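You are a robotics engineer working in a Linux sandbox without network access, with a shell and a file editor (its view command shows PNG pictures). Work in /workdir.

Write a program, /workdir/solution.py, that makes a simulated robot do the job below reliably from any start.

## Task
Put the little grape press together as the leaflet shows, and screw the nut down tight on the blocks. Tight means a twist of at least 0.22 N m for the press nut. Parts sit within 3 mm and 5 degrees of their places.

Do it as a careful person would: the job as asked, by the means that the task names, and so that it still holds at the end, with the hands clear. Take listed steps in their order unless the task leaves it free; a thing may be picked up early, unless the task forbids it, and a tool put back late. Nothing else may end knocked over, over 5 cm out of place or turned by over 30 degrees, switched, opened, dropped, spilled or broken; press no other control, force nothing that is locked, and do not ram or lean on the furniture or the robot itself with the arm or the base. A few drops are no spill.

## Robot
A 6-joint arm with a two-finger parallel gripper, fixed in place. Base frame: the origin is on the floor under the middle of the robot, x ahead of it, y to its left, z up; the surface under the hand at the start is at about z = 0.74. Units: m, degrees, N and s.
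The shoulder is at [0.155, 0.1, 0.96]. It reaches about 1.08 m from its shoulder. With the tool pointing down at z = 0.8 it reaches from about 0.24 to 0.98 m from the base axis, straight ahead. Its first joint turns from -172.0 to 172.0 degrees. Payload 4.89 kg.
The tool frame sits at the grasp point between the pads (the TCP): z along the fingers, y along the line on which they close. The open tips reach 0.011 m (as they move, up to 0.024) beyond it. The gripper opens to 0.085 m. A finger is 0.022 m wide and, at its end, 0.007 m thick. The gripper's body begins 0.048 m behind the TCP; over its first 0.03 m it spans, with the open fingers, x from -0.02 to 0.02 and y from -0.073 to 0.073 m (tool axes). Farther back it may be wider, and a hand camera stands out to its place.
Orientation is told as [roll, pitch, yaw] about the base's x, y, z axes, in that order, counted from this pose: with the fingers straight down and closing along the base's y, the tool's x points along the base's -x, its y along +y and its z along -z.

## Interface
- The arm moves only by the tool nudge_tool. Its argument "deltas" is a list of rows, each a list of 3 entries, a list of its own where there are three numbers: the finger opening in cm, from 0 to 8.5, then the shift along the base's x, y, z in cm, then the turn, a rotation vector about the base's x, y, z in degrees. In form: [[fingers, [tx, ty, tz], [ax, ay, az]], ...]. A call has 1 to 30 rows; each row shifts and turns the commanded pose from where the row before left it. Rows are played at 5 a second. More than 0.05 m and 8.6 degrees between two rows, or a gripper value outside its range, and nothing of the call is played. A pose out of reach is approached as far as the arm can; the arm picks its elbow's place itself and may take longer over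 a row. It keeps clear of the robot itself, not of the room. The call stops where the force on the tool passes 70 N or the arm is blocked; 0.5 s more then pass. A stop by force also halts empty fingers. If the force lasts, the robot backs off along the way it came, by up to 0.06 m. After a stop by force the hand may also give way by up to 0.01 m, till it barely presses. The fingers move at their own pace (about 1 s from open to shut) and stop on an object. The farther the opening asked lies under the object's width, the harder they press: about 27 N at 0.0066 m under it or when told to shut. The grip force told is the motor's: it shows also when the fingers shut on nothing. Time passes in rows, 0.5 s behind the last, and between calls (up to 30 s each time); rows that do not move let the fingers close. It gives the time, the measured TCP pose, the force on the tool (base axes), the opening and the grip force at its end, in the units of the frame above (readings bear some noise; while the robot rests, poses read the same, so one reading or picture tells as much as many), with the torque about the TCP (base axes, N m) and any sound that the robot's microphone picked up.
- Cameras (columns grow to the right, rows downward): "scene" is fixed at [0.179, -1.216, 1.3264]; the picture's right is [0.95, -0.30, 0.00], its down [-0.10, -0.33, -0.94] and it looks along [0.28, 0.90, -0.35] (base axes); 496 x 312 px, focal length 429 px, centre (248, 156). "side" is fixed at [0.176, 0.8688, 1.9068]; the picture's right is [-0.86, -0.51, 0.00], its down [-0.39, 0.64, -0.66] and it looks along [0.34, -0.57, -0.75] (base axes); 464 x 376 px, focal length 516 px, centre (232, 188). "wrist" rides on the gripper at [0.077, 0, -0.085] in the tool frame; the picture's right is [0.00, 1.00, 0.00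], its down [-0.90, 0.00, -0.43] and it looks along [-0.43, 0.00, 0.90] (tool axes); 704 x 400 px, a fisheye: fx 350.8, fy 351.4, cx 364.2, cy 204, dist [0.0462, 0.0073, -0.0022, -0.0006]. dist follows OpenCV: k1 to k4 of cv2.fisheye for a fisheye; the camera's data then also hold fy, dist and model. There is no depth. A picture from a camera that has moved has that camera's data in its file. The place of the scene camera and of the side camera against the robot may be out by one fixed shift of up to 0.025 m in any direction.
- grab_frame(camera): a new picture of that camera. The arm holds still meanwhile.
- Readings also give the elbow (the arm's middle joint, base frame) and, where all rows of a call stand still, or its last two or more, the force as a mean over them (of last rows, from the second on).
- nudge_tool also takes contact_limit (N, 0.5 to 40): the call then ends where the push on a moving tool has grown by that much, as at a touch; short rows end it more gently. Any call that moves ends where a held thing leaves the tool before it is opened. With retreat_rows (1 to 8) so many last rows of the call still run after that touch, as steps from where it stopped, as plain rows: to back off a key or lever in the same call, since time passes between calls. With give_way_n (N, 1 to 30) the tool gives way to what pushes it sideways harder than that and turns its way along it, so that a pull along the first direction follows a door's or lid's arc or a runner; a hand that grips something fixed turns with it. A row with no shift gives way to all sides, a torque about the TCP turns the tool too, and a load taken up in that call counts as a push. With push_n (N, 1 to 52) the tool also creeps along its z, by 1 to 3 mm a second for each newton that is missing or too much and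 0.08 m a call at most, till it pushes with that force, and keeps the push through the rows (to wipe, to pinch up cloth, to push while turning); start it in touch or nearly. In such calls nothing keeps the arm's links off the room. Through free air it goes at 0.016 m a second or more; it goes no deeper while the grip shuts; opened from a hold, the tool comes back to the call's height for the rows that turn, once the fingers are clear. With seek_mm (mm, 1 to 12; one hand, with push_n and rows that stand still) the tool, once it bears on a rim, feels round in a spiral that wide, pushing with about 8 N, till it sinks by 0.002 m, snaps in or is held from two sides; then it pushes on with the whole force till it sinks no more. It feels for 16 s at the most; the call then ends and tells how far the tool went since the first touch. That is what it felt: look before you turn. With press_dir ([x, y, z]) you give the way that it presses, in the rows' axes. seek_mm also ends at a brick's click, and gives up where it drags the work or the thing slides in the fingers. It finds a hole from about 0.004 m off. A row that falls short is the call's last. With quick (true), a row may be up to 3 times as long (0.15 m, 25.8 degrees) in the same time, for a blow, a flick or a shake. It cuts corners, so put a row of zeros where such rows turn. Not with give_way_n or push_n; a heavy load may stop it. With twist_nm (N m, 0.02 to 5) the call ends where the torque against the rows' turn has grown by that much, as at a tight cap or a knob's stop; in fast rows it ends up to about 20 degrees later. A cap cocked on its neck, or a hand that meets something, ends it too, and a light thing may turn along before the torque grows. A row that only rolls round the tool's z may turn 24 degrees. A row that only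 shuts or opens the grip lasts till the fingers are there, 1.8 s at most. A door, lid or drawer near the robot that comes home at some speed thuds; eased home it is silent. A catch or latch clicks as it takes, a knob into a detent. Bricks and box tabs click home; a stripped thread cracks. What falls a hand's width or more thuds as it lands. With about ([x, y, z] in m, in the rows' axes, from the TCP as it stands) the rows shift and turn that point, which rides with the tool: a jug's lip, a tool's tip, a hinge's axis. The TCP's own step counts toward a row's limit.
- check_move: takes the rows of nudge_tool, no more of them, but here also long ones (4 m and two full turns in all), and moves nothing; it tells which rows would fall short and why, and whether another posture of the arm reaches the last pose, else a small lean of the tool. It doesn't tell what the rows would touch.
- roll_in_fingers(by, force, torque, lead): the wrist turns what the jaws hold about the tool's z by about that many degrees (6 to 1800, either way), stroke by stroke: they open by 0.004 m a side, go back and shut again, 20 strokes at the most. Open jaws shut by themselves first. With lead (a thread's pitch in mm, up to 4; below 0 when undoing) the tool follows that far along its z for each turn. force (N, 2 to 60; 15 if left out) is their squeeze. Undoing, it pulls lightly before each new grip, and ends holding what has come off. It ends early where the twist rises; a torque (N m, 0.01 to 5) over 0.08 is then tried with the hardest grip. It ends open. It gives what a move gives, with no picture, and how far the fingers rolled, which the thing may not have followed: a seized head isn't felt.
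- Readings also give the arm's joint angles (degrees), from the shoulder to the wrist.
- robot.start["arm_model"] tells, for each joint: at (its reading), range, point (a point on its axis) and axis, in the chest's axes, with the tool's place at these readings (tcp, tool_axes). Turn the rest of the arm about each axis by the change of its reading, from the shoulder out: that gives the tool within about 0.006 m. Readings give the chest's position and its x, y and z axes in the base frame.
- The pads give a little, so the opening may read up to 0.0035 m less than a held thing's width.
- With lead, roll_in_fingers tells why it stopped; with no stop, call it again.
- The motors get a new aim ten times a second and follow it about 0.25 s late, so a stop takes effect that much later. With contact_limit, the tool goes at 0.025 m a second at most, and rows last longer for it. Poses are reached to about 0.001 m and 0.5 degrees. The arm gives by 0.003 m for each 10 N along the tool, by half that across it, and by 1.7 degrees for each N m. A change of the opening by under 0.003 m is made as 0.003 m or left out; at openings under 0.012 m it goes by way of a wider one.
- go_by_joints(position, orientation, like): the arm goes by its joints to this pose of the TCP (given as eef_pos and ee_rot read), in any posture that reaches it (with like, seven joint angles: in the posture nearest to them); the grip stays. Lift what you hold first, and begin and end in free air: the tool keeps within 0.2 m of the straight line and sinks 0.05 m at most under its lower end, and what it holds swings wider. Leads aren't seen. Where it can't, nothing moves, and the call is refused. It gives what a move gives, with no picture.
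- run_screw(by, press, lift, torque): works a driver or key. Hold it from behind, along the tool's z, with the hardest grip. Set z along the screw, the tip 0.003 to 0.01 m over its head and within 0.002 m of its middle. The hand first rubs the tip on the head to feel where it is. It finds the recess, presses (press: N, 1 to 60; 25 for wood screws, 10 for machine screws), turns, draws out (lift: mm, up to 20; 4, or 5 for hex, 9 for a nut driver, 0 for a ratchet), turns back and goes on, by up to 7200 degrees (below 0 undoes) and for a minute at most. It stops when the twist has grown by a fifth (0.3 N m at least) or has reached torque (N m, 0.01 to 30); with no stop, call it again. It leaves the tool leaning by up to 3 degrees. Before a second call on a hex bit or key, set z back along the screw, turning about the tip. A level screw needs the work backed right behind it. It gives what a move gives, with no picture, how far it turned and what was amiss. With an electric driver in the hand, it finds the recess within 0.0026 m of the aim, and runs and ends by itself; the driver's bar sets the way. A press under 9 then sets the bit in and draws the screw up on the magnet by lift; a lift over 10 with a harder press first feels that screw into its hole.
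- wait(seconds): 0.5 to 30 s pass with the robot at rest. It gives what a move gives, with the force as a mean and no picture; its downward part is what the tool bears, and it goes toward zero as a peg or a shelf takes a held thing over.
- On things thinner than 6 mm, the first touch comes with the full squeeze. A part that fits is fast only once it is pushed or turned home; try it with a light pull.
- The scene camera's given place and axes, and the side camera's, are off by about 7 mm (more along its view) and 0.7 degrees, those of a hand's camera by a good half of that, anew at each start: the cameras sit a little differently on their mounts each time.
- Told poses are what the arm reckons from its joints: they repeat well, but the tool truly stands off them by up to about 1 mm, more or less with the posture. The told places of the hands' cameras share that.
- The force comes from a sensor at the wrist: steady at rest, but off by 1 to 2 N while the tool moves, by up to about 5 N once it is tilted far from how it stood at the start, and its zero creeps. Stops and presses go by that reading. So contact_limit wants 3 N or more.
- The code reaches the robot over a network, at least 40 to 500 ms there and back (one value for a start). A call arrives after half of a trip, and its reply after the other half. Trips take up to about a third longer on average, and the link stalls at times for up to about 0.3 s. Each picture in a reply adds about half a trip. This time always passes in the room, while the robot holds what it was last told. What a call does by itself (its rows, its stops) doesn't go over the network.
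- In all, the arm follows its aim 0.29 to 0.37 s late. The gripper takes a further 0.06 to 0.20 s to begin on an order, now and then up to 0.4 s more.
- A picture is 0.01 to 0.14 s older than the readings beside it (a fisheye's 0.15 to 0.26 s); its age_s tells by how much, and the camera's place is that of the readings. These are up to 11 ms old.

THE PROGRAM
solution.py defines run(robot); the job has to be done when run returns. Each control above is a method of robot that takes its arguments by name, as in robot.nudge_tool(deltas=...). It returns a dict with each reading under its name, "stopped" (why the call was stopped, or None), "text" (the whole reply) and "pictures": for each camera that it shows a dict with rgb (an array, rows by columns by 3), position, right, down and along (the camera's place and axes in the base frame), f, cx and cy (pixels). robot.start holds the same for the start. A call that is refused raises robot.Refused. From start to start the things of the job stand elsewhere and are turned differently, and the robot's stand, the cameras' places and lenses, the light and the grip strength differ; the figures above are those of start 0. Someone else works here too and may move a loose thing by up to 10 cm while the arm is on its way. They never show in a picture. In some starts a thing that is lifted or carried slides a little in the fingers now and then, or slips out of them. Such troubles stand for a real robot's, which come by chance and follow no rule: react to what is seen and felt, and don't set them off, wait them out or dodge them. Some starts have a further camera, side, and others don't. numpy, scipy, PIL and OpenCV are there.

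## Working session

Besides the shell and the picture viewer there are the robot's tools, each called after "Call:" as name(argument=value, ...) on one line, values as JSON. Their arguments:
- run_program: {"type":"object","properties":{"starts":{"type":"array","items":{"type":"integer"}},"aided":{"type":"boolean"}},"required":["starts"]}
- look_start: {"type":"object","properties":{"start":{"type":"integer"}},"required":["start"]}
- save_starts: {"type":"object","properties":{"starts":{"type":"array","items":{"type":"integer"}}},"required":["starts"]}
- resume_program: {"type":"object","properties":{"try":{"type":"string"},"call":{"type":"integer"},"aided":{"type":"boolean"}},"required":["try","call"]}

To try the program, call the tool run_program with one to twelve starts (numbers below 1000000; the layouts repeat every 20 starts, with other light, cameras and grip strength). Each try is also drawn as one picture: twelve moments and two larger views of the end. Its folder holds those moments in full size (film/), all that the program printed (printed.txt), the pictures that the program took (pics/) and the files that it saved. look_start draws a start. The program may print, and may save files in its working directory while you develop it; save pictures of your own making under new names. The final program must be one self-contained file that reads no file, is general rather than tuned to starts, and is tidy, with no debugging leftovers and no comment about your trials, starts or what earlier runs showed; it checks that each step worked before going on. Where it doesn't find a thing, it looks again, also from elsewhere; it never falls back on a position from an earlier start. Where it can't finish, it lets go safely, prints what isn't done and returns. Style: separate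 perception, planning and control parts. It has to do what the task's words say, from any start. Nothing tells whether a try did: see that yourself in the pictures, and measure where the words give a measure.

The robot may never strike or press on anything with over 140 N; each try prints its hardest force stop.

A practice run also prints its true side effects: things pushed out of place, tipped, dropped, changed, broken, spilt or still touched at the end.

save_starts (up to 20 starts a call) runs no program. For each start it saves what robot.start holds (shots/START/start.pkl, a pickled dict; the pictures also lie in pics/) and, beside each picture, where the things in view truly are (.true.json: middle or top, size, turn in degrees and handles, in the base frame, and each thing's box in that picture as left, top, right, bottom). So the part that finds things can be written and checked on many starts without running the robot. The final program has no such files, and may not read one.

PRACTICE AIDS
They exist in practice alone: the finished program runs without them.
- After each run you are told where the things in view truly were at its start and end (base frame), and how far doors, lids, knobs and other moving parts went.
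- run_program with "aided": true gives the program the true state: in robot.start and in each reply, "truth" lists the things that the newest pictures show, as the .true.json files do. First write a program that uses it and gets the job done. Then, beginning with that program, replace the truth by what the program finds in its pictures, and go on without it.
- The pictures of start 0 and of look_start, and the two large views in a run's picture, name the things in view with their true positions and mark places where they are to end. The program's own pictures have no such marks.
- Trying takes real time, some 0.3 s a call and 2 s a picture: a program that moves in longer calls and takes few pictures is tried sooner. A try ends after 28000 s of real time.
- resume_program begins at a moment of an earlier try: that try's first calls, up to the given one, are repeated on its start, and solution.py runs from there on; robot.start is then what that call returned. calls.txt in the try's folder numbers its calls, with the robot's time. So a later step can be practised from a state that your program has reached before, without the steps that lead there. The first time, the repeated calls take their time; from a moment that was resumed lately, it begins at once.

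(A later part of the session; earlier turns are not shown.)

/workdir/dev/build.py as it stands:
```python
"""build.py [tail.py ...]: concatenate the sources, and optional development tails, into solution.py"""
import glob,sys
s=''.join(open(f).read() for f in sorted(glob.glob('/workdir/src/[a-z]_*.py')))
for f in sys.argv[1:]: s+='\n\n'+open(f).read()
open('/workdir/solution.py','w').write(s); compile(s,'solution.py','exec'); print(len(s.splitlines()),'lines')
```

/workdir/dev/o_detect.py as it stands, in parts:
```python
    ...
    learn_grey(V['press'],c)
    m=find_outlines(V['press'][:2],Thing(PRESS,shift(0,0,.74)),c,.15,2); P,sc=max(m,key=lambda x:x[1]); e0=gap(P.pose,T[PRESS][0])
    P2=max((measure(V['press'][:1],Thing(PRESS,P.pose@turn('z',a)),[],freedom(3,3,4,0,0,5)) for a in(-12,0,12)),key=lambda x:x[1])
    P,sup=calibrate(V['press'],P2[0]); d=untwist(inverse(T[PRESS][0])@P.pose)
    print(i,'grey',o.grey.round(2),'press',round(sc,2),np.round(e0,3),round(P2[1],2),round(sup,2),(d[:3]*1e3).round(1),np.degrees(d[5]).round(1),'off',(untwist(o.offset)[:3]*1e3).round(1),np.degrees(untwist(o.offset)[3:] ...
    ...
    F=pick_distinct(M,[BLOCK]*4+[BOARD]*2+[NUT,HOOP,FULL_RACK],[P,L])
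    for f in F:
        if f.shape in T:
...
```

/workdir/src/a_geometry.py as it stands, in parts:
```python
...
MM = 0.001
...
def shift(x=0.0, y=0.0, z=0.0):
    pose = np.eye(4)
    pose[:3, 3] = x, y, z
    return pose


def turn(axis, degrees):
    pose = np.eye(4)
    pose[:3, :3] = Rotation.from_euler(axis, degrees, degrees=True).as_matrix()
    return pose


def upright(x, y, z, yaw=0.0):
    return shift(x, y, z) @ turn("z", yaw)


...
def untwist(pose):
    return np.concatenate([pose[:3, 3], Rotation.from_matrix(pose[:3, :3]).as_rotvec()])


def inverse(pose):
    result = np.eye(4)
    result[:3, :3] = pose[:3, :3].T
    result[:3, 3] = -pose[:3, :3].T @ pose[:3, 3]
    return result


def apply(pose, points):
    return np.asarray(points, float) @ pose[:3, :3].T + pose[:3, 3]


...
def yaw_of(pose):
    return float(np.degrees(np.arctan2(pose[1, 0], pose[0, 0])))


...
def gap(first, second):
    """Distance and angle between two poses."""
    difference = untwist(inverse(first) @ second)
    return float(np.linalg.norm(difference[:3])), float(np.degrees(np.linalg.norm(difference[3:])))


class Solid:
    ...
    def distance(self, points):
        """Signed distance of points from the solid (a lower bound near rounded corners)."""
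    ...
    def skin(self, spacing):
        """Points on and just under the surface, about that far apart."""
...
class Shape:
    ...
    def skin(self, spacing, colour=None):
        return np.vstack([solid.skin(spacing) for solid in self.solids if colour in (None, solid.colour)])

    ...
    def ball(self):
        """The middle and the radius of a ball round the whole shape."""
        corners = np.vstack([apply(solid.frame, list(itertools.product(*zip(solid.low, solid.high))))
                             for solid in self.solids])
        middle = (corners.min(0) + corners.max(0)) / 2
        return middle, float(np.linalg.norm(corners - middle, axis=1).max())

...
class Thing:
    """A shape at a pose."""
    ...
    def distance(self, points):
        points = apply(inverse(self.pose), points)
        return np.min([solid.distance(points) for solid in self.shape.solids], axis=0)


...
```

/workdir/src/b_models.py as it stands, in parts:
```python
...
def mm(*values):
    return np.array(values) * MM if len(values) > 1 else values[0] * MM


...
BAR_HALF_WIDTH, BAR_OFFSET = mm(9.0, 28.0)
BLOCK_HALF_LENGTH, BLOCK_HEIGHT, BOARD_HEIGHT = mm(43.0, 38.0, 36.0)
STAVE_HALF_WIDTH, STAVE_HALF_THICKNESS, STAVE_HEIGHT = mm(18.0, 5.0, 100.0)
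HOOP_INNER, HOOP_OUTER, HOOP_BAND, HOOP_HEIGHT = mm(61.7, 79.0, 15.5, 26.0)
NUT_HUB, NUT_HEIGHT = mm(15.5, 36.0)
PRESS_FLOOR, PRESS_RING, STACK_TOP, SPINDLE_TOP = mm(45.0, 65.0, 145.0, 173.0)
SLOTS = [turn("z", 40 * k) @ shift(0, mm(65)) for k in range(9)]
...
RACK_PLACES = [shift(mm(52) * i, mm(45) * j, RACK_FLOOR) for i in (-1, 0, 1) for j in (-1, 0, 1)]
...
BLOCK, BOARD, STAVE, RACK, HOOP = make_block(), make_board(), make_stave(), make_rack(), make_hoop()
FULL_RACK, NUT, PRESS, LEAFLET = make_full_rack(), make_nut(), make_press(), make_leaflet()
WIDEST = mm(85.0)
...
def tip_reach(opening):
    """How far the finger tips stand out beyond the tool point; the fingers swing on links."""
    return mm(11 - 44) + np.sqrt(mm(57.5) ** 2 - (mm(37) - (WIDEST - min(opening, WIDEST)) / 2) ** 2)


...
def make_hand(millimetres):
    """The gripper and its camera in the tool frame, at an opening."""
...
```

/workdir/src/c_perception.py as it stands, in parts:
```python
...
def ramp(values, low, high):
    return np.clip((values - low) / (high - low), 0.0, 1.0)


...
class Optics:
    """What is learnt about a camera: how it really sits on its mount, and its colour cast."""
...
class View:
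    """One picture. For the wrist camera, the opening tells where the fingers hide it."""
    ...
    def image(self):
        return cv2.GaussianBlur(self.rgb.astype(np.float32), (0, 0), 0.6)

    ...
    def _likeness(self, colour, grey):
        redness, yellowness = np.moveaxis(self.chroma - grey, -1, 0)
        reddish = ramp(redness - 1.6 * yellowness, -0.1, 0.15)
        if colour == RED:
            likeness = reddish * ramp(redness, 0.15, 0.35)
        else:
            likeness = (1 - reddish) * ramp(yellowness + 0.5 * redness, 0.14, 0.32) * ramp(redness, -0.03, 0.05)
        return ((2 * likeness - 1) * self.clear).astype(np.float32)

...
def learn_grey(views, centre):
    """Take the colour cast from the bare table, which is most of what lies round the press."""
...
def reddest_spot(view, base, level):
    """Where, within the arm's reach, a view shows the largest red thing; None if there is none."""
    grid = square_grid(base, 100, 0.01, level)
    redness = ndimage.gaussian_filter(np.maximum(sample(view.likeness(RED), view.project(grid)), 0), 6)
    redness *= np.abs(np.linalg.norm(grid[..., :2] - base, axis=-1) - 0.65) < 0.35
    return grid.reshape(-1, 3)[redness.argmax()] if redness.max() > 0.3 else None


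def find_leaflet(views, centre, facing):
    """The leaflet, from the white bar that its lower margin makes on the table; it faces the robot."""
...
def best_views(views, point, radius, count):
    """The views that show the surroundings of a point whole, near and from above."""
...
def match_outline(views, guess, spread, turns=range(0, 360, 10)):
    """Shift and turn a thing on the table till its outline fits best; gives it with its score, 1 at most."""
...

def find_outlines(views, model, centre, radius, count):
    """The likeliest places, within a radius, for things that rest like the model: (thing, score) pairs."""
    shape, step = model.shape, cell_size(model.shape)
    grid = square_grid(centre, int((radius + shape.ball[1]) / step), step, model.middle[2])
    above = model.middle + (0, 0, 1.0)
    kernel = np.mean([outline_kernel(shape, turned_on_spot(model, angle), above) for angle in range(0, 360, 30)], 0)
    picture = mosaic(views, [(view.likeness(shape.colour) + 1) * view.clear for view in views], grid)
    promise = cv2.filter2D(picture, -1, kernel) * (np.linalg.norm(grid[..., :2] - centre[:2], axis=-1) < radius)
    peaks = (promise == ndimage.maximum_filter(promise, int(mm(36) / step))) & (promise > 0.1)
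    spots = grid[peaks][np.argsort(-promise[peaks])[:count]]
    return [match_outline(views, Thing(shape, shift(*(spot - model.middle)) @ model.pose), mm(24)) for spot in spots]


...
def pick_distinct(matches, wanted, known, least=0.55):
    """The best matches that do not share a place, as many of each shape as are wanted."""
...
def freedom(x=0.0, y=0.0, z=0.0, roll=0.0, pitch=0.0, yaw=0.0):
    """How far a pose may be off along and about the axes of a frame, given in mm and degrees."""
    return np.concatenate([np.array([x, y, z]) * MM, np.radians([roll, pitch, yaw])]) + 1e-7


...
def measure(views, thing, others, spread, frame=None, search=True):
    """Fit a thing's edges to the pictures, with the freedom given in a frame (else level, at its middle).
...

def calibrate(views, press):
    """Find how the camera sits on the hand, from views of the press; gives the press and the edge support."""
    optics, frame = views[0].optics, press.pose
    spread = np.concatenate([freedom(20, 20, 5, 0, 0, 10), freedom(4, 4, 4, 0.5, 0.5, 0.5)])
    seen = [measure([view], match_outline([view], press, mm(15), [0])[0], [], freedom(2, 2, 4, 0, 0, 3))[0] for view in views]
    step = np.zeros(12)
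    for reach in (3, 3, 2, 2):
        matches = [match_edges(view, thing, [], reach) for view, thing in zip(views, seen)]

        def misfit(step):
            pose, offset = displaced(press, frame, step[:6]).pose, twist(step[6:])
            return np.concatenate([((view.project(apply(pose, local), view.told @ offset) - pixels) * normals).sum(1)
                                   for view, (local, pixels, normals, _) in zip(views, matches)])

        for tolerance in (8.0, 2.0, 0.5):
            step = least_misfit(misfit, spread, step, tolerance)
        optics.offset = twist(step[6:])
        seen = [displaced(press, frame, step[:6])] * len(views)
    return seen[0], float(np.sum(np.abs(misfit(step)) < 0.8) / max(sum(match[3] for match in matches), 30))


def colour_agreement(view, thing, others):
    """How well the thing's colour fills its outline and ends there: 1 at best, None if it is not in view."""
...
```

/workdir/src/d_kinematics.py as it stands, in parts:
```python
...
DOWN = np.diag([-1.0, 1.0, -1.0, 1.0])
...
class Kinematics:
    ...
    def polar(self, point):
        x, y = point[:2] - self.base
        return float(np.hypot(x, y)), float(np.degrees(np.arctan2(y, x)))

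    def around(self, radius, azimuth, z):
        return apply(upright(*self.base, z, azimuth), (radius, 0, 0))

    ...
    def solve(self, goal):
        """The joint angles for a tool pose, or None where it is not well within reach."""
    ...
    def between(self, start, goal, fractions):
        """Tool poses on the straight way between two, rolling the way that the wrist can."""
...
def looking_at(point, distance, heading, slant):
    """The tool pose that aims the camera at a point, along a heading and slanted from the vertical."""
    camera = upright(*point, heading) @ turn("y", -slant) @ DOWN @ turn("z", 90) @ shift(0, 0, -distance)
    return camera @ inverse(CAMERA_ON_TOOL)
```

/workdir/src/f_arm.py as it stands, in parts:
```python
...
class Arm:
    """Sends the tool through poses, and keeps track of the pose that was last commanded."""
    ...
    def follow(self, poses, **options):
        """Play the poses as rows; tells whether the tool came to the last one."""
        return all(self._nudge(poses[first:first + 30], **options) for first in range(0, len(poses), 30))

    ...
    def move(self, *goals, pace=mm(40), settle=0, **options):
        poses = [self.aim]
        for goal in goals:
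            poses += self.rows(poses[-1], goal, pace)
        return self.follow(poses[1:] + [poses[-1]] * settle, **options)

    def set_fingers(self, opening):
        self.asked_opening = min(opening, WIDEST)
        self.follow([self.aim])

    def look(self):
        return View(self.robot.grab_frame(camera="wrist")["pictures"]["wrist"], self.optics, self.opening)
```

View /workdir/tmp/v.png

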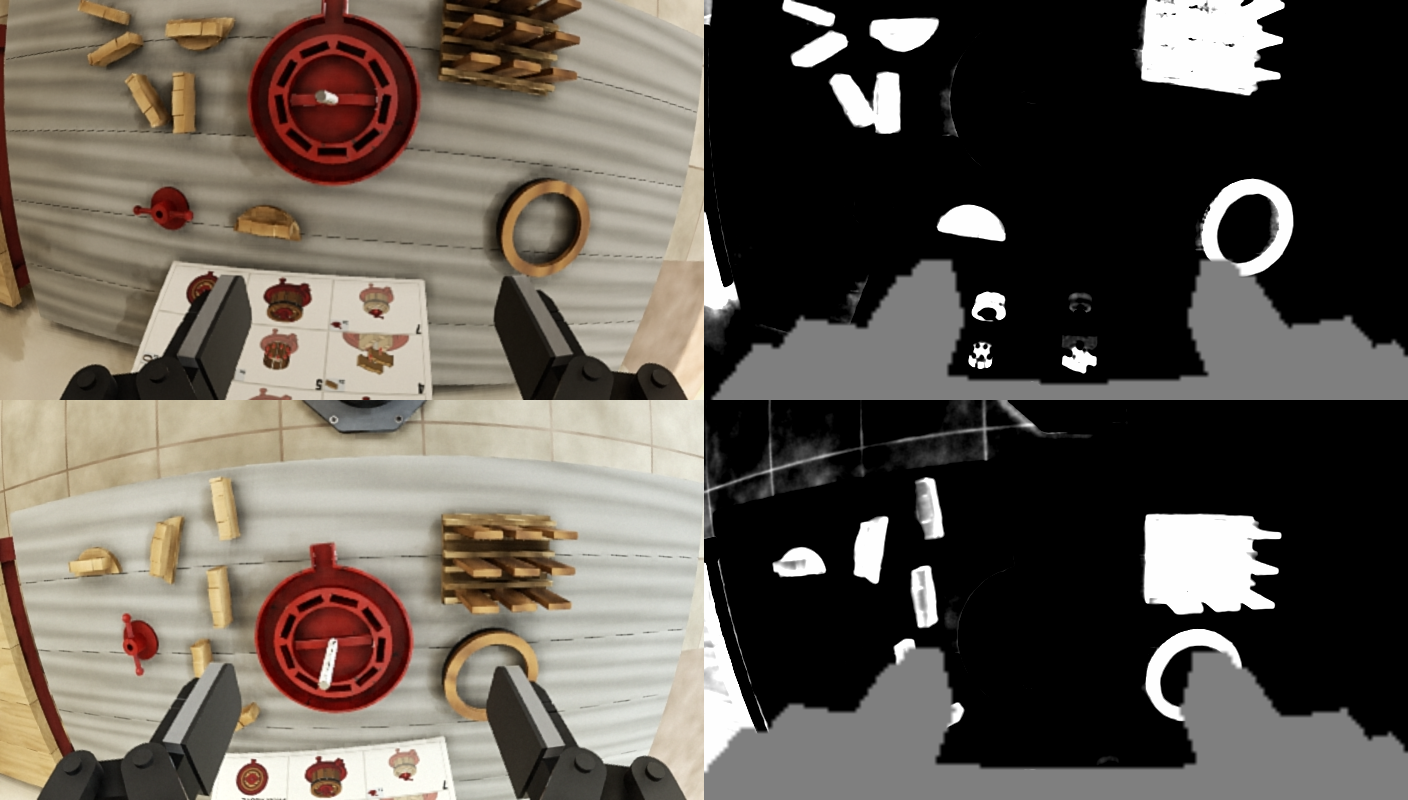

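```bash
cd /workdir; python3 - <<'E'
s=open('src/c_perception.py').read()
s=s.replace("""            likeness = (1 - reddish) * ramp(yellowness + 0.5 * redness, 0.14, 0.32) * ramp(redness, -0.03, 0.05)
""","""            warmth = (yellowness + 0.5 * redness) * (0.85 + 0.35 * ramp(self.image[..., 0], 130, 220))
            likeness = (1 - reddish) * ramp(warmth, 0.15, 0.31) * ramp(redness, -0.03, 0.05)
""")
s=s.replace('''def find_outlines(views, model, centre, radius, count):
    """The likeliest places, within a radius, for things that rest like the model: (thing, score) pairs."""''','''def find_outlines(views, model, centre, radius, count, known=()):
    """The likeliest free places, within a radius, for things that rest like the model: (thing, score) pairs."""''')
s=s.replace('''    spots = grid[peaks][np.argsort(-promise[peaks])[:count]]
    return [match_outline(views, Thing(shape, shift(*(spot - model.middle)) @ model.pose), mm(24)) for spot in spots]
''','''    guesses = (Thing(shape, shift(*(spot - model.middle)) @ model.pose) for spot in grid[peaks][np.argsort(-promise[peaks])])
    guesses = (guess for guess in guesses if not any(thing.distance([guess.middle])[0] < mm(12) for thing in known))
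    return [match_outline(views, guess, mm(24)) for guess in itertools.islice(guesses, count)]
''')
s=s.replace('''def calibrate(views, press):''','''def find_press(view, spot):
    """The press near a spot, or None. Its slots give its turn but for ninths, and its rib tells which."""
    matches = find_outlines([view], Thing(PRESS, shift(0, 0, spot[2])), spot, 0.2, 2)
    press, score = max(matches, key=lambda match: match[1], default=(None, 0.0))
    if score < 0.6:
        return None
    press = measure([view], press, [], freedom(2.5, 2.5, 4, yaw=14))[0]
    ninths = (Thing(PRESS, press.pose @ turn("z", angle)) for angle in range(0, 360, 40))
    press, support = max((measure([view], ninth, [], freedom(1, 1, 2, yaw=1), search=False) for ninth in ninths),
                         key=lambda fit: fit[1])
    return press if support > 0.5 else None


def calibrate(views, press):''')
open('src/c_perception.py','w').write(s)
s=open('dev/o_detect.py').read()
a=s.index("    m=find_outlines(V['press'][:2]"); b=s.index("    P,sup=calibrate")
s=s[:a]+"    P2=(find_press(V['press'][1],c),0); sc=0; e0=gap(P2[0].pose,T[PRESS][0])\n"+s[b:]
a=s.index("    M=[]"); b=s.index("    for f in F:")
s=s[:a]+"""    F=[]
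    for want in([FULL_RACK],[HOOP],[NUT],[BLOCK]*4+[BOARD]*2):
        M=[m for sh in set(want) for m in find_outlines(S,Thing(sh,shift(0,0,c[2])),c,.72,2*len(want)+3,F+[P,L])]
        F+=pick_distinct(M,want,F+[P,L])
"""+s[b:]
open('dev/o_detect.py','w').write(s)
E
python3 dev/o_detect.py 0 1 4 5 6 10 12 17 18
```

```text
0 grey [0.06 0.05] press 0 [0.007 0.028] 0 0.87 [-0.1  0.1 -1.5] -0.3 off [ 2.3 -4.8  3.1] [0.09 0.36 0.15] 2.0
   half  1.8 -1;   half  2.0 -2;   block 2.7 -2;   block 2.0 0;   block 2.0 1;   block 2.1 0;  n 9 2.6 8.7
1 grey [0.06 0.09] press 0 [0.004 0.287] 0 0.96 [-0.1 -0.2  0.3] 0.2 off [2.  2.  2.3] [ 0.   -0.05  0.09] 1.5
   half  1.0 -1;   half  1.0 -5;   block 1.0 2;   block 2.0 3;   block 0.9 -4;   block 1.0 -5;  n 9 2.4 8.4
4 grey [0.03 0.1 ] press 0 [0.006 0.279] 0 0.95 [-0.9 -0.5  0.4] -0.5 off [2.8 2.1 5.1] [-0.09 -0.43  0.3 ] 1.7
   block 4.7 1;   block 1.2 0;   half  2.2 3;   half  1.2 -4;   block 2.0 -3;   block 2.5 5;  n 9 2.4 7.9
5 grey [0.01 0.08] press 0 [0.004 0.646] 0 0.95 [-0.6  0.4 -0.5] -0.0 off [2.2 0.6 2.4] [-0.36  0.18  0.58] 1.8
   half  2.2 3;   half  1.6 -2;   block 1.8 1;   block 2.5 3;   block 1.6 -4;   block 1.8 0;  n 9 2.4 8.4
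6 grey [0.01 0.03] press 0 [0.007 0.44 ] 0 0.92 [ 0.9 -0.4 -2. ] -0.4 off [-1.8  0.9 -5.5] [ 0.1   0.25 -0.  ] 1.5
   block 2.3 2;   half  2.1 -4;   half  2.7 5;   block 2.2 -3;   block 2.4 -4;   block 2.9 5;  n 9 2.3 8.2
10 grey [0.01 0.04] press 0 [0.008 0.529] 0 0.96 [-0.3 -0.2 -1.4] -0.7 off [ 5.7  1.1 -0.5] [0.34 0.33 0.1 ] 1.6
   half  2.5 -1;   half  1.6 -3;   block 1.5 3;   block 3.5 -2;   block 3.1 -2;   block 1.5 0;  n 9 2.4 7.8
12 grey [0.06 0.13] press 0 [0.007 0.082] 0 0.95 [-0.1 -0.1 -1.1] 0.2 off [-2.  -2.2  6. ] [ 0.18 -0.3  -0.09] 1.8
   half  1.9 2;   half  1.9 4;   block 1.2 -3;   block 2.2 -2;   block 5.7 5;   block 7.3 2;  n 9 2.4 8.7
17 grey [0.01 0.05] press 0 [0.005 0.188] 0 0.92 [ 0.1 -0.8 -1. ] -0.1 off [-0.3 -2.7 -3.4] [-0.01 -0.14  0.21] 1.4
   half  1.9 3;   block 1.4 0;   block 2.0 -2;   half  1.3 4;   block 2.0 -4;   block 2.1 -2;  n 9 2.2 7.6
18 grey [0.02 0.07] press 0 [0.007 0.643] 0 0.96 [-0.1  1.1 -1. ] -0.1 off [0.2 0.3 7.3] [-0.51 -0.04 -0.52] 1.6
   half  2.6 0;   block 1.0 0;   block 2.6 -3;   block 2.3 -1;   half  3.3 2;   block 2.6 -4;  n 9 2.2 7.7
```

```bash
cd /workdir; cat > src/e_planning.py <<'E'


def raised(pose, height):
    return shift(0, 0, height) @ pose


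class Bench:
    """What is known of the things on the table. Fitted parts are kept in the press's frame."""

    def __init__(self):
        self.press = None
        self.fixtures, self.loose, self.fitted = [], [], []

    @property
    def level(self):
        return self.press.pose[2, 3]

    def on_press(self, thing):
        return Thing(thing.shape, self.press.pose @ thing.pose)

    def things(self, without=None):
        fitted = [self.on_press(thing) for thing in self.fitted if thing is not without]
        return [thing for thing in [self.press] + self.fixtures + self.loose if thing is not without] + fitted

    def clearance(self, points, without=None):
        """How far points keep from the table and from all things but one, up to 4 cm."""
        least = min(0.04, points[:, 2].min() - self.level)
        for thing in self.things(without):
            near = points[np.linalg.norm(points - thing.middle, axis=1) < thing.shape.ball[1] + least]
            if len(near):
                least = min(least, thing.distance(near).min())
        return least


@functools.lru_cache(maxsize=None)
def hand_skin(millimetres, coarse=False):
    """Points over the hand at an opening, closest together on the fingers."""
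    return np.vstack([solid.skin(mm(12 if coarse else 3 if solid.high[2] > -0.02 else 7))
                      for solid in make_hand(millimetres).solids])


class Grip:
    """A way to hold a part: where the finger tips are in its frame, and how wide it is there."""

    def __init__(self, tips, width, cost=0.0, spare=mm(24), slack=mm(6)):
        self.tool = tips @ DOWN @ shift(0, 0, -tip_reach(width))
        self.width, self.cost = width, cost
        self.approach, self.release = min(width + spare, WIDEST), width + slack


def bar_grips(y, top, depths):
    """Towards one end and leaning out, so that the hand keeps away from the spindle."""
    return [Grip(turn("z", 0) @ shift(end * mm(x), y, top - mm(depth)) @ turn("y", end * lean) @ turn("z", side),
                 2 * BAR_HALF_WIDTH, cost=(x + lean) / 30 + (depths[0] - depth) / 4 + ((side == 0) != (end > 0)))
            for end in (1, -1) for side in (0, 180) for depth in depths
            for x, lean in ((20, 15), (20, 25), (26, 15), (20, 35))]


GRIPS = {
    BOARD: bar_grips(BAR_OFFSET, BOARD_HEIGHT, (15, 12)),
    BLOCK: bar_grips(0.0, BLOCK_HEIGHT, (22,)),
    STAVE: [Grip(shift(mm(x), 0, STAVE_HEIGHT - mm(depth)) @ turn("z", side), 2 * STAVE_HALF_THICKNESS,
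                 cost=abs(x) / 5 + (20 - depth) / 4, spare=mm(14), slack=mm(4))
            for side in (0, 180) for x in (0, 6, -6, 11, -11) for depth in (20, 13)],
    HOOP: [Grip(turn("z", angle) @ shift(0, (HOOP_INNER + HOOP_OUTER) / 2, HOOP_BAND + mm(1.5)) @ turn("z", side),
                HOOP_OUTER - HOOP_INNER) for angle in range(0, 360, 30) for side in (0, 180)],
    NUT: [Grip(shift(0, 0, mm(13)) @ turn("z", side), 2 * NUT_HUB) for side in (0, 180)],
}

# Turns about the vertical after which a part looks the same, or serves as well.
SAME = {BOARD: (0,), BLOCK: (0, 180), STAVE: (0, 180), HOOP: range(0, 360, 30), NUT: range(0, 180, 30)}


class Planner:
    """Chooses grips and routes that the arm reaches and that touch nothing."""

    def __init__(self, kinematics, bench):
        self.kinematics, self.bench = kinematics, bench

    def room(self, tool, openings, without=None):
        """The hand's least clearance at these openings, on its way straight down to a pose."""
        least = self.bench.clearance(apply(tool, hand_skin(round(openings[0] / MM))), without)
        points = apply(tool, hand_skin(round(openings[-1] / MM)))
        for height in mm(0, 12, 30, 55, 85):
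            if least > 0:
                least = min(least, self.bench.clearance(points + (0, 0, height), without))
        return least

    def effort(self, tool, height):
        """A cost for working at a pose and a height above it; None where the arm cannot."""
        joints = [self.kinematics.solve(raised(tool, rise)) for rise in (0.0, height)]
        if any(angles is None for angles in joints):
            return None
        return float(3 * ramp(-joints[1][2], -35, -14) + 3 * ramp(abs(joints[0][5]), 145, 170) + abs(joints[0][5]) / 180)

    def pick_cost(self, part, grip):
        tool = part.pose @ grip.tool
        effort = self.effort(tool, HOVER)
        room = 0.0 if effort is None else self.room(tool, (grip.width, grip.approach), part)
        return effort + 4 * ramp(-room, mm(-9), mm(-2)) if room > mm(2) else None

    def place_cost(self, goal, grip):
        tool = goal @ grip.tool
        effort = self.effort(tool, mm(110))
        room = 0.0 if effort is None else self.room(tool, (grip.width, grip.release))
        return effort + 4 * ramp(-room, mm(-4), mm(-0.8)) if room > mm(0.8) else None

    def transfer(self, part, goals):
        """The best grip on a part, and the goal to take it to: (cost, grip, goal), or None."""
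        best = None
        for grip in sorted(GRIPS[part.shape], key=lambda grip: grip.cost):
            picking = None if best and grip.cost >= best[0] else self.pick_cost(part, grip)
            for goal in goals if picking is not None else ():
                swing = gap(part.pose, goal)[1] / 180
                if not best or grip.cost + picking + swing < best[0]:
                    placing = self.place_cost(goal, grip)
                    if placing is not None and (not best or grip.cost + picking + swing + placing < best[0]):
                        best = grip.cost + picking + swing + placing, grip, goal
        return best

    def _aloft(self, pose, height):
        """The pose lifted to a height, and drawn towards the base as far as reach demands."""
        radius, azimuth = self.kinematics.polar(pose[:3, 3])
        for inward in np.arange(0.0, 0.25, 0.015):
            lifted = pose.copy()
            lifted[:3, 3] = self.kinematics.around(radius - inward, azimuth, max(height, pose[2, 3]))
            if self.kinematics.solve(lifted) is not None:
                return lifted
        return lifted

    def _round_base(self, start, goal):
        """Way points that keep a long swing away from the base."""
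        (radius, azimuth), (goal_radius, goal_azimuth) = (self.kinematics.polar(pose[:3, 3]) for pose in (start, goal))
        count = int(abs(goal_azimuth - azimuth) // 50) + 1
        fractions = np.arange(1, count) / count
        poses = self.kinematics.between(start, goal, fractions)
        for pose, t in zip(poses, fractions):
            pose[:3, 3] = self.kinematics.around(radius + t * (goal_radius - radius),
                                                 azimuth + t * (goal_azimuth - azimuth), pose[2, 3])
        return poses

    def route(self, start, goal, opening, held=None):
        """Way points up, across and down, no higher than is needed to pass over everything."""
        points = hand_skin(round(opening / MM), True)
        if held:
            points = np.vstack([points, apply(held.pose, held.shape.skin(mm(8)))])
        lowest = min(start[2, 3], goal[2, 3])
        for height in np.arange(lowest, max(lowest, self.bench.level + 0.45) + 0.01, 0.025):
            ends = self._aloft(start, height), self._aloft(goal, height)
            way = [ends[0], *self._round_base(*ends), ends[1]]
            passed = (pose for first, second in itertools.pairwise(way) for pose in self.kinematics.between(
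                first, second, np.linspace(0, 1, 2 + int(gap(first, second)[0] / 0.025 + gap(first, second)[1] / 15))))
            if all(self.bench.clearance(apply(pose, points)) > mm(18) for pose in passed):
                break
        return [pose for before, pose in itertools.pairwise([start, *way, goal]) if gap(before, pose) > (1e-4, 0)
                or gap(before, pose)[1] > 0.1]


HOVER = mm(70)
E
cat > src/g_task.py <<'E'


TABLE_GUESS = 0.74


class Assembly:
    """Carries out the leaflet's steps."""

    def __init__(self, robot):
        self.robot, self.arm, self.bench = robot, Arm(robot), Bench()
        self.kinematics = self.arm.kinematics
        self.planner = Planner(self.kinematics, self.bench)
        self.held = None

    # ---- Getting about and looking ----

    def travel(self, goal):
        way = self.planner.route(self.arm.aim, goal, max(self.arm.opening, self.arm.asked_opening), self.held)
        return self.arm.move(*way, settle=1)

    def fly(self, goal):
        """Go to a pose by way of a height that clears anything that may stand on the table."""
        ends = [self.planner._aloft(pose, TABLE_GUESS + 0.36) for pose in (self.arm.aim, goal)]
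        return self.arm.move(ends[0], *self.planner._round_base(*ends), ends[1], goal, settle=1)

    def sweep(self, stops):
        views = []
        for radius, azimuth in stops:
            pose = upright(*self.kinematics.around(radius, azimuth, TABLE_GUESS + 0.41), azimuth) @ turn("y", 10) @ DOWN
            if self.kinematics.solve(pose) is not None and self.fly(pose):
                views.append(self.arm.look())
        return views

    def survey(self):
        scene = View(self.robot.start["pictures"]["scene"], Optics())
        spot = reddest_spot(scene, self.kinematics.base, TABLE_GUESS + 0.05)
        spot[2] = TABLE_GUESS
        azimuth = self.kinematics.polar(spot)[1]
        self.fly(looking_at(spot, 0.48, azimuth, 10))
        first = self.arm.look()
        learn_grey([first], spot)
        press = self.bench.press = find_press(first, spot)
        centre = press.pose[:3, 3]
        azimuth = self.kinematics.polar(centre)[1]
        views = self.sweep([(0.48, azimuth + a) for a in range(-48, 41, 22)] + [(0.72, azimuth + a) for a in range(38, -51, -17)])
        learn_grey(views, centre)
        leaflet = find_leaflet(views, centre, azimuth)
        self.bench.fixtures = [leaflet] if leaflet else []
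        close = []
        for distance, heading, slant in ((0.3, 0, 0), (0.33, 0, 45), (0.32, -80, 25), (0.32, 80, 25), (0.32, 150, 25)):
            pose = looking_at(centre + (0, 0, PRESS_RING), distance, azimuth + heading, slant)
            if self.kinematics.solve(pose) is not None and self.bench.clearance(apply(pose, hand_skin(85, True))) > 0.02:
                if self.travel(pose):
                    close.append(self.arm.look())
        press, support = calibrate(close, press)
        self.bench.press = press
        note("calibrated", support, press.pose[:3, 3], yaw_of(press.pose), untwist(self.arm.optics.offset))
        views += close
        for wanted in ([FULL_RACK], [HOOP], [NUT], [BLOCK] * 4 + [BOARD] * 2):
            known = self.bench.things()
            matches = [match for shape in dict.fromkeys(wanted) for match in find_outlines(
                views, Thing(shape, shift(0, 0, self.bench.level)), centre, 0.72, 2 * len(wanted) + 3, known)]
            self.bench.loose += pick_distinct(matches, wanted, known)
        rack = self.bench.loose.pop(0)
        rack, support = measure(best_views(views, rack.middle, 0.1, 3), rack, [], freedom(4, 4, 0.5, yaw=4))
        note("rack", support, rack.pose[:3, 3], yaw_of(rack.pose), [thing.shape.name for thing in self.bench.loose])
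        self.bench.fixtures.append(Thing(RACK, rack.pose))
        self.bench.loose += [Thing(STAVE, rack.pose @ place) for place in RACK_PLACES]

    # ---- Picking up ----

    def pick(self, part, grip):
        arm = self.arm
        arm.asked_opening = grip.approach
        self.travel(raised(part.pose @ grip.tool, HOVER))
        view, others = arm.look(), self.bench.things(part)
        seen, support = measure([view], part, others, freedom(3, 3, 0.5, yaw=0 if part.shape is HOOP else 4))
        note("pick", part.shape.name, support, colour_agreement(view, seen, others), err(inverse(part.pose) @ seen.pose))
        part.pose = seen.pose
        tool = part.pose @ grip.tool
        arm.move(raised(tool, mm(28)), pace=mm(25))
        arm.move(tool, pace=mm(6), contact_limit=10)
        note("  down", err(inverse(tool) @ arm.tool), arm.reading["stopped"])
        arm.set_fingers(0.0)
        self.bench.loose.remove(part)
        self.held = Thing(part.shape, inverse(grip.tool))
        note("  shut", arm.opening, arm.reading["grasp_force"], arm.reading["wrist_force"])
        arm.move(raised(arm.aim, mm(25)), pace=mm(10))

    # ---- Putting in place ----

    def sight(self, grip):
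        """Measure the press and the held part in one picture."""
        view = self.arm.look()
        tips = view.tool @ shift(0, 0, tip_reach(grip.width))
        part = Thing(self.held.shape, view.tool @ self.held.pose)
        part, hold = measure([view], part, self.bench.things(), freedom(2, 0.7, 1, 0.5 if part.shape is not HOOP else 3, 2, 0.5), tips)
        self.held = Thing(part.shape, inverse(view.tool) @ part.pose)
        press, support = measure([view], self.bench.press, self.bench.things(self.bench.press) + [part], freedom(1, 1, 0.7, yaw=0.7))
        note("  sight", hold, err(self.held.pose @ grip.tool), support, err(inverse(self.bench.press.pose) @ press.pose))
        self.bench.press = press
        return view

    def place(self, grip, place, entry, aside=0.0):
        arm, bench = self.arm, self.bench

        def tool_at(height, out=0.0):
            return bench.press.pose @ place @ shift(0, out, height) @ inverse(self.held.pose)

        self.travel(tool_at(entry + mm(25), aside))
        self.sight(grip)
        arm.move(tool_at(entry + mm(5)), pace=mm(10), settle=1)
        view = self.sight(grip)
        note("  above", err(inverse(bench.press.pose @ place) @ view.tool @ self.held.pose))
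        arm.move(tool_at(mm(-2)), pace=mm(2), contact_limit=5)
        note("  touch", err(inverse(bench.press.pose @ place) @ arm.tool @ self.held.pose), arm.reading["stopped"], arm.reading["wrist_force"])
        if (inverse(bench.press.pose @ place) @ arm.tool @ self.held.pose)[2, 3] > mm(2):
            arm.follow([arm.aim] * 3, push_n=10, seek_mm=3, press_dir=[0, 0, -1])
            note("  seek", err(inverse(bench.press.pose @ place) @ arm.tool @ self.held.pose), arm.reading["stopped"], arm.reading["wrist_force"], arm.reading["text"].splitlines()[-1])
        view = self.sight(grip)
        note("  seated", err(inverse(bench.press.pose @ place) @ view.tool @ self.held.pose))
        arm.set_fingers(grip.release)
        bench.fitted.append(Thing(self.held.shape, place))
        self.held = None
        arm.move(raised(arm.aim, mm(30)), pace=mm(12))

    def fit(self, shape, places, entry, aside=0.0):
        places = list(places)
        while places:
            goals = {id(goal): (goal, k) for k, place in enumerate(places[:2 if shape is not STAVE else 1]) for angle in SAME[shape]
                     for goal in [self.bench.press.pose @ place @ turn("z", angle)]}
            parts = sorted((part for part in self.bench.loose if part.shape is shape), key=lambda part: self.kinematics.polar(part.middle)[0])
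            for part in parts:
                plan = self.planner.transfer(part, [goal for goal, _ in goals.values()])
                if plan:
                    break
            cost, grip, goal = plan
            places.pop(goals[id(goal)][1])
            note("plan", shape.name, cost, err(grip.tool @ shift(0, 0, tip_reach(grip.width)) @ DOWN))
            place = inverse(self.bench.press.pose) @ goal
            self.pick(part, grip)
            self.place(grip, place, entry, aside)

    def work(self):
        self.survey()
        self.fit(BOARD, [upright(0, 0, PRESS_FLOOR, yaw) for yaw in (0, 180)], mm(20), mm(6))
        self.fit(BLOCK, [upright(x, 0, mm(75), 90) for x in (-BAR_OFFSET, BAR_OFFSET)], mm(6))
        self.fit(BLOCK, [upright(0, y, mm(107)) for y in (-BAR_OFFSET, BAR_OFFSET)], mm(6))
        self.fit(STAVE, [slot @ shift(0, 0, PRESS_FLOOR) for slot in SLOTS], mm(20))
        self.fit(HOOP, [shift(0, 0, STACK_TOP - HOOP_BAND)], HOOP_BAND)


def run(robot):
    Assembly(robot).work()
E
cat > dev/t_log.py <<'E'
import pickle, time, traceback
def err(pose):
    v=untwist(pose); return '['+' '.join('%.1f'%x for x in v[:3]*1e3)+' | '+' '.join('%.1f'%x for x in np.degrees(v[3:]))+']'
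_LOG=[]; _CALLS=[]
def note(*a):
    f=lambda x: '%.4g'%x if isinstance(x,(float,np.floating)) else str(np.round(x,4).tolist()) if isinstance(x,np.ndarray) else str(x)
    _LOG.append('%3d '%len(_CALLS)+' '.join(map(f,a)))
class Recorder:
    def __init__(s,r): s._r=r; s.start=r.start; s.Refused=getattr(r,'Refused',Exception)
    def __getattr__(s,name):
        def call(**kw):
            rep=getattr(s._r,name)(**kw); keep=dict(rep)
            keep['pictures']={k:dict(p,rgb=cv2.imencode('.png',np.asarray(p['rgb']))[1]) for k,p in (rep.get('pictures') or {}).items()}
            _CALLS.append((name,kw,keep))
            if rep.get('stopped') and 'contact_limit' not in kw or 'sound' in rep.get('text',''): note('!!',name,rep.get('stopped'),[l for l in rep['text'].splitlines() if 'sound' in l])
            return rep
        return call
_run=run
def run(robot):
    t=time.process_time()
    try: _run(Recorder(robot))
    except Exception: _LOG.append(traceback.format_exc()); print(_LOG[-1][-400:])
    finally:
        note('cpu',time.process_time()-t)
        open('log.txt','w').write('\n'.join(_LOG)+'\n'); pickle.dump((robot.start,_CALLS),open('rec.pkl','wb'))
E
python3 dev/build.py dev/t_log.py
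```

```text
1317 lines
```

Call:
run_program(starts=[3], aided=true)

```text
start 3: the program ran to its end; ended at 265 s after 134 calls; force stops 0; side effects: none; picture: runs/010_start3/film.png
truly, at the start (base frame, m): grape press middle [0.729, 0.006, 0.827], turned 4.0 degrees; half board middle [0.526, -0.214, 0.758], turned -173.0 degrees; half board middle [0.5, -0.43, 0.758], turned -35.0 degrees; notched block middle [0.457, -0.023, 0.759], turned 106.0 degrees; notched block middle [0.485, -0.319, 0.759], turned 18.0 degrees; notched block middle [0.817, -0.26, 0.759], turned -125.0 degrees; notched block middle [0.625, -0.396, 0.759], turned -74.0 degrees; oak stave middle [0.462, 0.286, 0.798], turned -93.0 degrees; oak stave middle [0.46, 0.234, 0.798], turned -93.0 degrees; oak stave middle [0.457, 0.182, 0.798], turned -93.0 degrees; oak stave middle [0.507, 0.284, 0.798], turned -93.0 degrees; oak stave middle [0.505, 0.232, 0.798], turned -93.0 degrees; oak stave middle [0.502, 0.18, 0.798], turned -93.0 degrees; oak stave middle [0.552, 0.281, 0.798], turned -93.0 degrees; oak stave middle [0.549, 0.229, 0.798], turned -93.0 degrees; oak stave middle [0.547, 0.177, 0.798], turned -93.0 degrees
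truly, at the end (base frame, m): grape press middle [0.729, 0.006, 0.827], turned 4.0 degrees; half board middle [0.731, -0.011, 0.803], turned -176.0 degrees; half board middle [0.727, 0.051, 0.803], turned 4.0 degrees; notched block middle [0.701, 0.018, 0.834], turned 93.0 degrees; notched block middle [0.757, 0.022, 0.834], turned 93.0 degrees; notched block middle [0.731, -0.008, 0.866], turned -177.0 degrees; notched block middle [0.728, 0.048, 0.866], turned 3.0 degrees; oak stave middle [0.462, 0.286, 0.798], turned -93.0 degrees; oak stave middle [0.46, 0.234, 0.798], turned -93.0 degrees; oak stave middle [0.725, 0.084, 0.835], turned -176.0 degrees; oak stave middle [0.507, 0.284, 0.798], turned -93.0 degrees; oak stave middle [0.505, 0.232, 0.798], turned -93.0 degrees; oak stave middle [0.502, 0.18, 0.798], turned -93.0 degrees; oak stave middle [0.552, 0.281, 0.798], turned -93.0 degrees; oak stave middle [0.55, 0.229, 0.798], turned -93.0 degrees; oak stave middle [0.547, 0.177, 0.798], turned -93.0 degrees
    Assembly(robot).work()
    ~~~~~~~~~~~~~~~~~~~~^^
  File "solution.py", line 1285, in work
    self.fit(STAVE, [slot @ shift(0, 0, PRESS_FLOOR) for slot in SLOTS], mm(20))
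    ~~~~~~~~^^^^^^^^^^^^^^^^^^^^^^^^^^^^^^^^^^^^^^^^^^^^^^^^^^^^^^^^^^^^^^^^^^^^
  File "solution.py", line 1273, in fit
    cost, grip, goal = plan
    ^^^^^^^^^^^^^^^^
TypeError: cannot unpack non-iterable NoneType object
```

```bash
cd /workdir; cat runs/010_start3/log.txt | head -90; wc -l src/*
```

```text
 34 calibrated 0.9544 [0.7287, 0.0202, 0.739] 3.422 [-0.0039, -0.0018, -0.0013, -0.0004, 0.0001, 0.0004]
 34 rack 0.7335 [0.5049, 0.2324, 0.7372] 87.01 ['hoop', 'nut', 'half board', 'half board', 'block', 'block', 'block', 'block']
 34 plan half board 5.501 [-20.0 28.0 24.0 | -23.5 -0.0 178.5]
 36 pick half board 0.7948 0.9976 [-1.2 0.0 -0.1 | 0.0 0.0 -2.7]
 38   down [-0.2 0.5 0.1 | 0.0 0.3 -0.2] None
 39   shut 0.0179 33.2 [-0.5, 0.0, 0.4]
 42   sight 0.6639 [-1.2 0.2 1.3 | 0.5 2.2 -0.2] 0.9406 [0.1 0.1 0.5 | 0.0 0.0 0.1]
 44   sight 0.6765 [-1.3 0.2 1.6 | 0.6 2.2 -0.1] 0.9117 [-0.2 -0.1 -0.0 | 0.0 0.0 -0.1]
 44   above [-0.6 -0.2 24.7 | 0.1 -0.1 0.0]
 45   touch [0.3 -0.0 0.0 | 0.1 -0.5 0.1] None [0.4, -0.1, 4.1]
 46   sight 0.5943 [-0.1 0.4 1.1 | 0.8 2.4 -0.1] 0.9189 [0.3 -0.2 -0.0 | 0.0 0.0 0.0]
 46   seated [1.0 -0.3 0.4 | 0.2 -0.7 0.0]
 48 plan half board 5.533 [20.0 28.0 24.0 | 0.0 15.0 0.0]
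 50 pick half board 0.8225 0.9989 [0.1 0.8 -0.3 | 0.0 0.0 4.7]
 52   down [0.5 0.7 -0.1 | 0.0 -0.1 0.2] None
 53   shut 0.0179 32.8 [-0.6, -0.2, 0.7]
 57   sight 0.7621 [-0.3 0.0 0.3 | -0.2 0.4 -0.0] 0.919 [-0.3 0.2 -0.4 | 0.0 0.0 -0.0]
 59   sight 0.8058 [-0.4 -0.0 0.5 | -0.3 0.4 -0.0] 0.9283 [0.1 -0.1 0.1 | 0.0 0.0 -0.0]
 59   above [0.4 0.2 24.3 | 0.0 0.2 0.0]
 60   touch [0.3 -0.1 -0.5 | 0.0 0.2 0.1] stopped in row 19: the force on the tool changed by as much as was asked; the commanded pose now lies on the row's line, as far along as the tool got [-0.3, -0.1, 1.4]
 61   sight 0.75 [-1.3 -0.1 1.5 | -0.0 0.7 0.3] 0.8685 [-0.4 0.0 -0.0 | 0.0 0.0 0.0]
 61   seated [1.1 -0.3 -1.7 | -0.3 0.5 -0.2]
 63 plan block 1.842 [-20.0 0.0 16.0 | -23.5 -0.0 178.5]
 65 pick block 0.786 0.9997 [-1.3 -0.4 -0.1 | 0.0 0.0 -4.3]
 67   down [-0.4 -0.4 0.4 | 0.2 -0.0 -0.2] None
 68   shut 0.0179 32.6 [0.1, -0.5, 0.6]
 71   sight 0.7778 [0.7 -0.0 -0.9 | 0.0 -0.3 -0.1] 0.8957 [0.5 -0.1 0.3 | 0.0 0.0 0.0]
 73   sight 0.728 [0.7 -0.1 -1.0 | 0.0 -0.3 -0.1] 0.8963 [0.2 -0.1 0.0 | 0.0 0.0 0.0]
 73   above [-0.1 -0.3 10.7 | -0.2 -0.0 -0.1]
 74   touch [-0.1 -0.2 0.3 | -0.2 0.1 -0.0] stopped in row 10: the force on the tool changed by as much as was asked; the commanded pose now lies on the row's line, as far along as the tool got [-0.3, -0.3, 1.0]
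 75   sight 0.768 [0.7 -0.0 -0.9 | 0.0 -0.4 -0.1] 0.9273 [-0.1 0.0 -0.1 | 0.0 0.0 0.0]
 75   seated [-0.2 -0.5 -0.2 | -0.2 0.1 -0.1]
 77 plan block 2.451 [20.0 0.0 16.0 | 0.0 15.0 0.0]
 79 pick block 0.7664 0.9956 [-1.5 1.2 0.0 | 0.0 0.0 -1.8]
 81   down [-0.4 0.1 0.3 | 0.0 0.1 0.3] None
 82   shut 0.0179 32.7 [-0.7, 0.3, 0.7]
 85   sight 0.7231 [0.7 0.1 -0.4 | 0.1 0.2 -0.2] 0.9301 [-0.5 0.1 -0.2 | 0.0 0.0 -0.0]
 87   sight 0.6842 [0.9 0.2 -0.6 | 0.1 -0.1 -0.3] 0.9287 [0.0 -0.1 0.2 | 0.0 0.0 0.0]
 87   above [0.9 -0.4 11.2 | 0.1 -0.3 0.2]
 88   touch [0.2 0.1 0.1 | -0.1 0.1 -0.2] stopped in row 10: the force on the tool changed by as much as was asked; the commanded pose now lies on the row's line, as far along as the tool got [0.6, 0.5, 1.2]
 89   sight 0.7405 [0.9 0.1 -0.6 | 0.1 -0.2 -0.2] 0.9089 [-0.1 0.1 -0.1 | 0.0 0.0 -0.0]
 89   seated [0.7 -0.1 -0.2 | -0.1 -0.0 -0.4]
 91 plan block 1.74 [-20.0 0.0 16.0 | -23.5 -0.0 178.5]
 94 pick block 0.6884 0.9977 [-0.1 0.7 0.0 | 0.0 0.0 -4.5]
 96   down [-0.2 -0.0 -0.0 | -0.2 0.0 -0.3] None
 97   shut 0.0179 32.6 [-0.3, -0.3, 0.9]
100   sight 0.6299 [-0.1 -0.1 0.2 | -0.1 0.8 0.2] 0.9339 [0.3 0.1 -0.3 | 0.0 0.0 -0.0]
102   sight 0.6063 [-0.0 -0.1 0.0 | -0.1 0.8 0.2] 0.9392 [0.0 -0.3 -0.0 | 0.0 0.0 0.0]
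102   above [-1.3 -0.1 11.3 | -0.1 -0.1 -0.2]
103   touch [-0.6 0.1 0.6 | -0.0 -0.4 -0.1] None [-0.1, 0.2, 4.8]
104   sight 0.6667 [-0.0 -0.1 0.2 | -0.0 0.7 0.2] 0.942 [0.1 0.3 -0.0 | 0.0 0.0 0.0]
104   seated [-1.0 0.1 0.1 | -0.1 -0.5 -0.2]
106 plan block 2.01 [20.0 0.0 16.0 | 0.0 15.0 0.0]
108 pick block 0.7116 0.9476 [0.7 -0.9 0.1 | 0.0 0.0 -5.1]
110   down [-0.2 0.0 0.7 | -0.0 -0.2 -0.2] None
111   shut 0.0179 32.5 [0.3, 0.2, 0.7]
114   sight 0.704 [1.4 0.1 -0.8 | -0.0 -0.1 0.1] 0.9437 [0.4 0.2 0.5 | 0.0 0.0 -0.0]
116   sight 0.784 [1.4 0.0 -0.9 | 0.0 0.2 0.1] 0.927 [-0.2 -0.1 -0.3 | 0.0 0.0 0.0]
116   above [1.0 0.8 11.2 | 0.1 0.2 -0.3]
117   touch [0.5 0.5 0.3 | 0.1 0.1 -0.1] None [-0.7, -0.2, 4.5]
118   sight 0.748 [1.5 0.0 -0.9 | -0.0 -0.2 0.1] 0.9357 [-0.4 -0.0 0.3 | 0.0 0.0 0.0]
118   seated [1.2 0.8 -0.3 | 0.1 -0.2 -0.4]
120 plan stave 0.952 [0.0 0.0 80.0 | 0.0 0.0 0.0]
122 pick stave 0.5795 0.5348 [0.9 0.1 0.1 | 0.0 0.0 -1.8]
124   down [0.8 -0.9 1.1 | 0.2 -0.2 -0.0] None
125   shut 0.0099 32.6 [-0.6, 0.0, 0.8]
128   sight 0.7971 [-0.2 -0.4 -0.3 | -0.1 0.3 -0.1] 0.9588 [-0.0 -0.4 -0.8 | 0.0 0.0 0.0]
130   sight 0.7577 [-1.0 0.4 -1.1 | -0.3 0.9 0.2] 0.9389 [0.1 0.2 -0.0 | 0.0 0.0 -0.0]
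130   above [-0.3 1.4 25.8 | 0.4 0.7 -0.5]
131   touch [0.7 0.8 -0.9 | 0.1 0.0 0.2] None [-0.1, -0.4, 3.3]
132   sight 0.726 [-1.9 0.5 -1.5 | 0.1 -1.4 0.1] 0.9582 [0.1 -0.1 0.1 | 0.0 0.0 -0.0]
132   seated [5.8 0.4 -0.6 | -0.2 -2.2 0.2]
Traceback (most recent call last):
  File "solution.py", line 1313, in run
    try: _run(Recorder(robot))
         ~~~~^^^^^^^^^^^^^^^^^
  File "solution.py", line 1290, in run
    Assembly(robot).work()
    ~~~~~~~~~~~~~~~~~~~~^^
  File "solution.py", line 1285, in work
    self.fit(STAVE, [slot @ shift(0, 0, PRESS_FLOOR) for slot in SLOTS], mm(20))
    ~~~~~~~~^^^^^^^^^^^^^^^^^^^^^^^^^^^^^^^^^^^^^^^^^^^^^^^^^^^^^^^^^^^^^^^^^^^^
  File "solution.py", line 1273, in fit
    cost, grip, goal = plan
    ^^^^^^^^^^^^^^^^
TypeError: cannot unpack non-iterable NoneType object

134 cpu 31.15
  237 src/a_geometry.py
  181 src/b_models.py
  405 src/c_perception.py
   91 src/d_kinematics.py
  159 src/e_planning.py
   63 src/f_arm.py
  154 src/g_task.py
 1290 total
```

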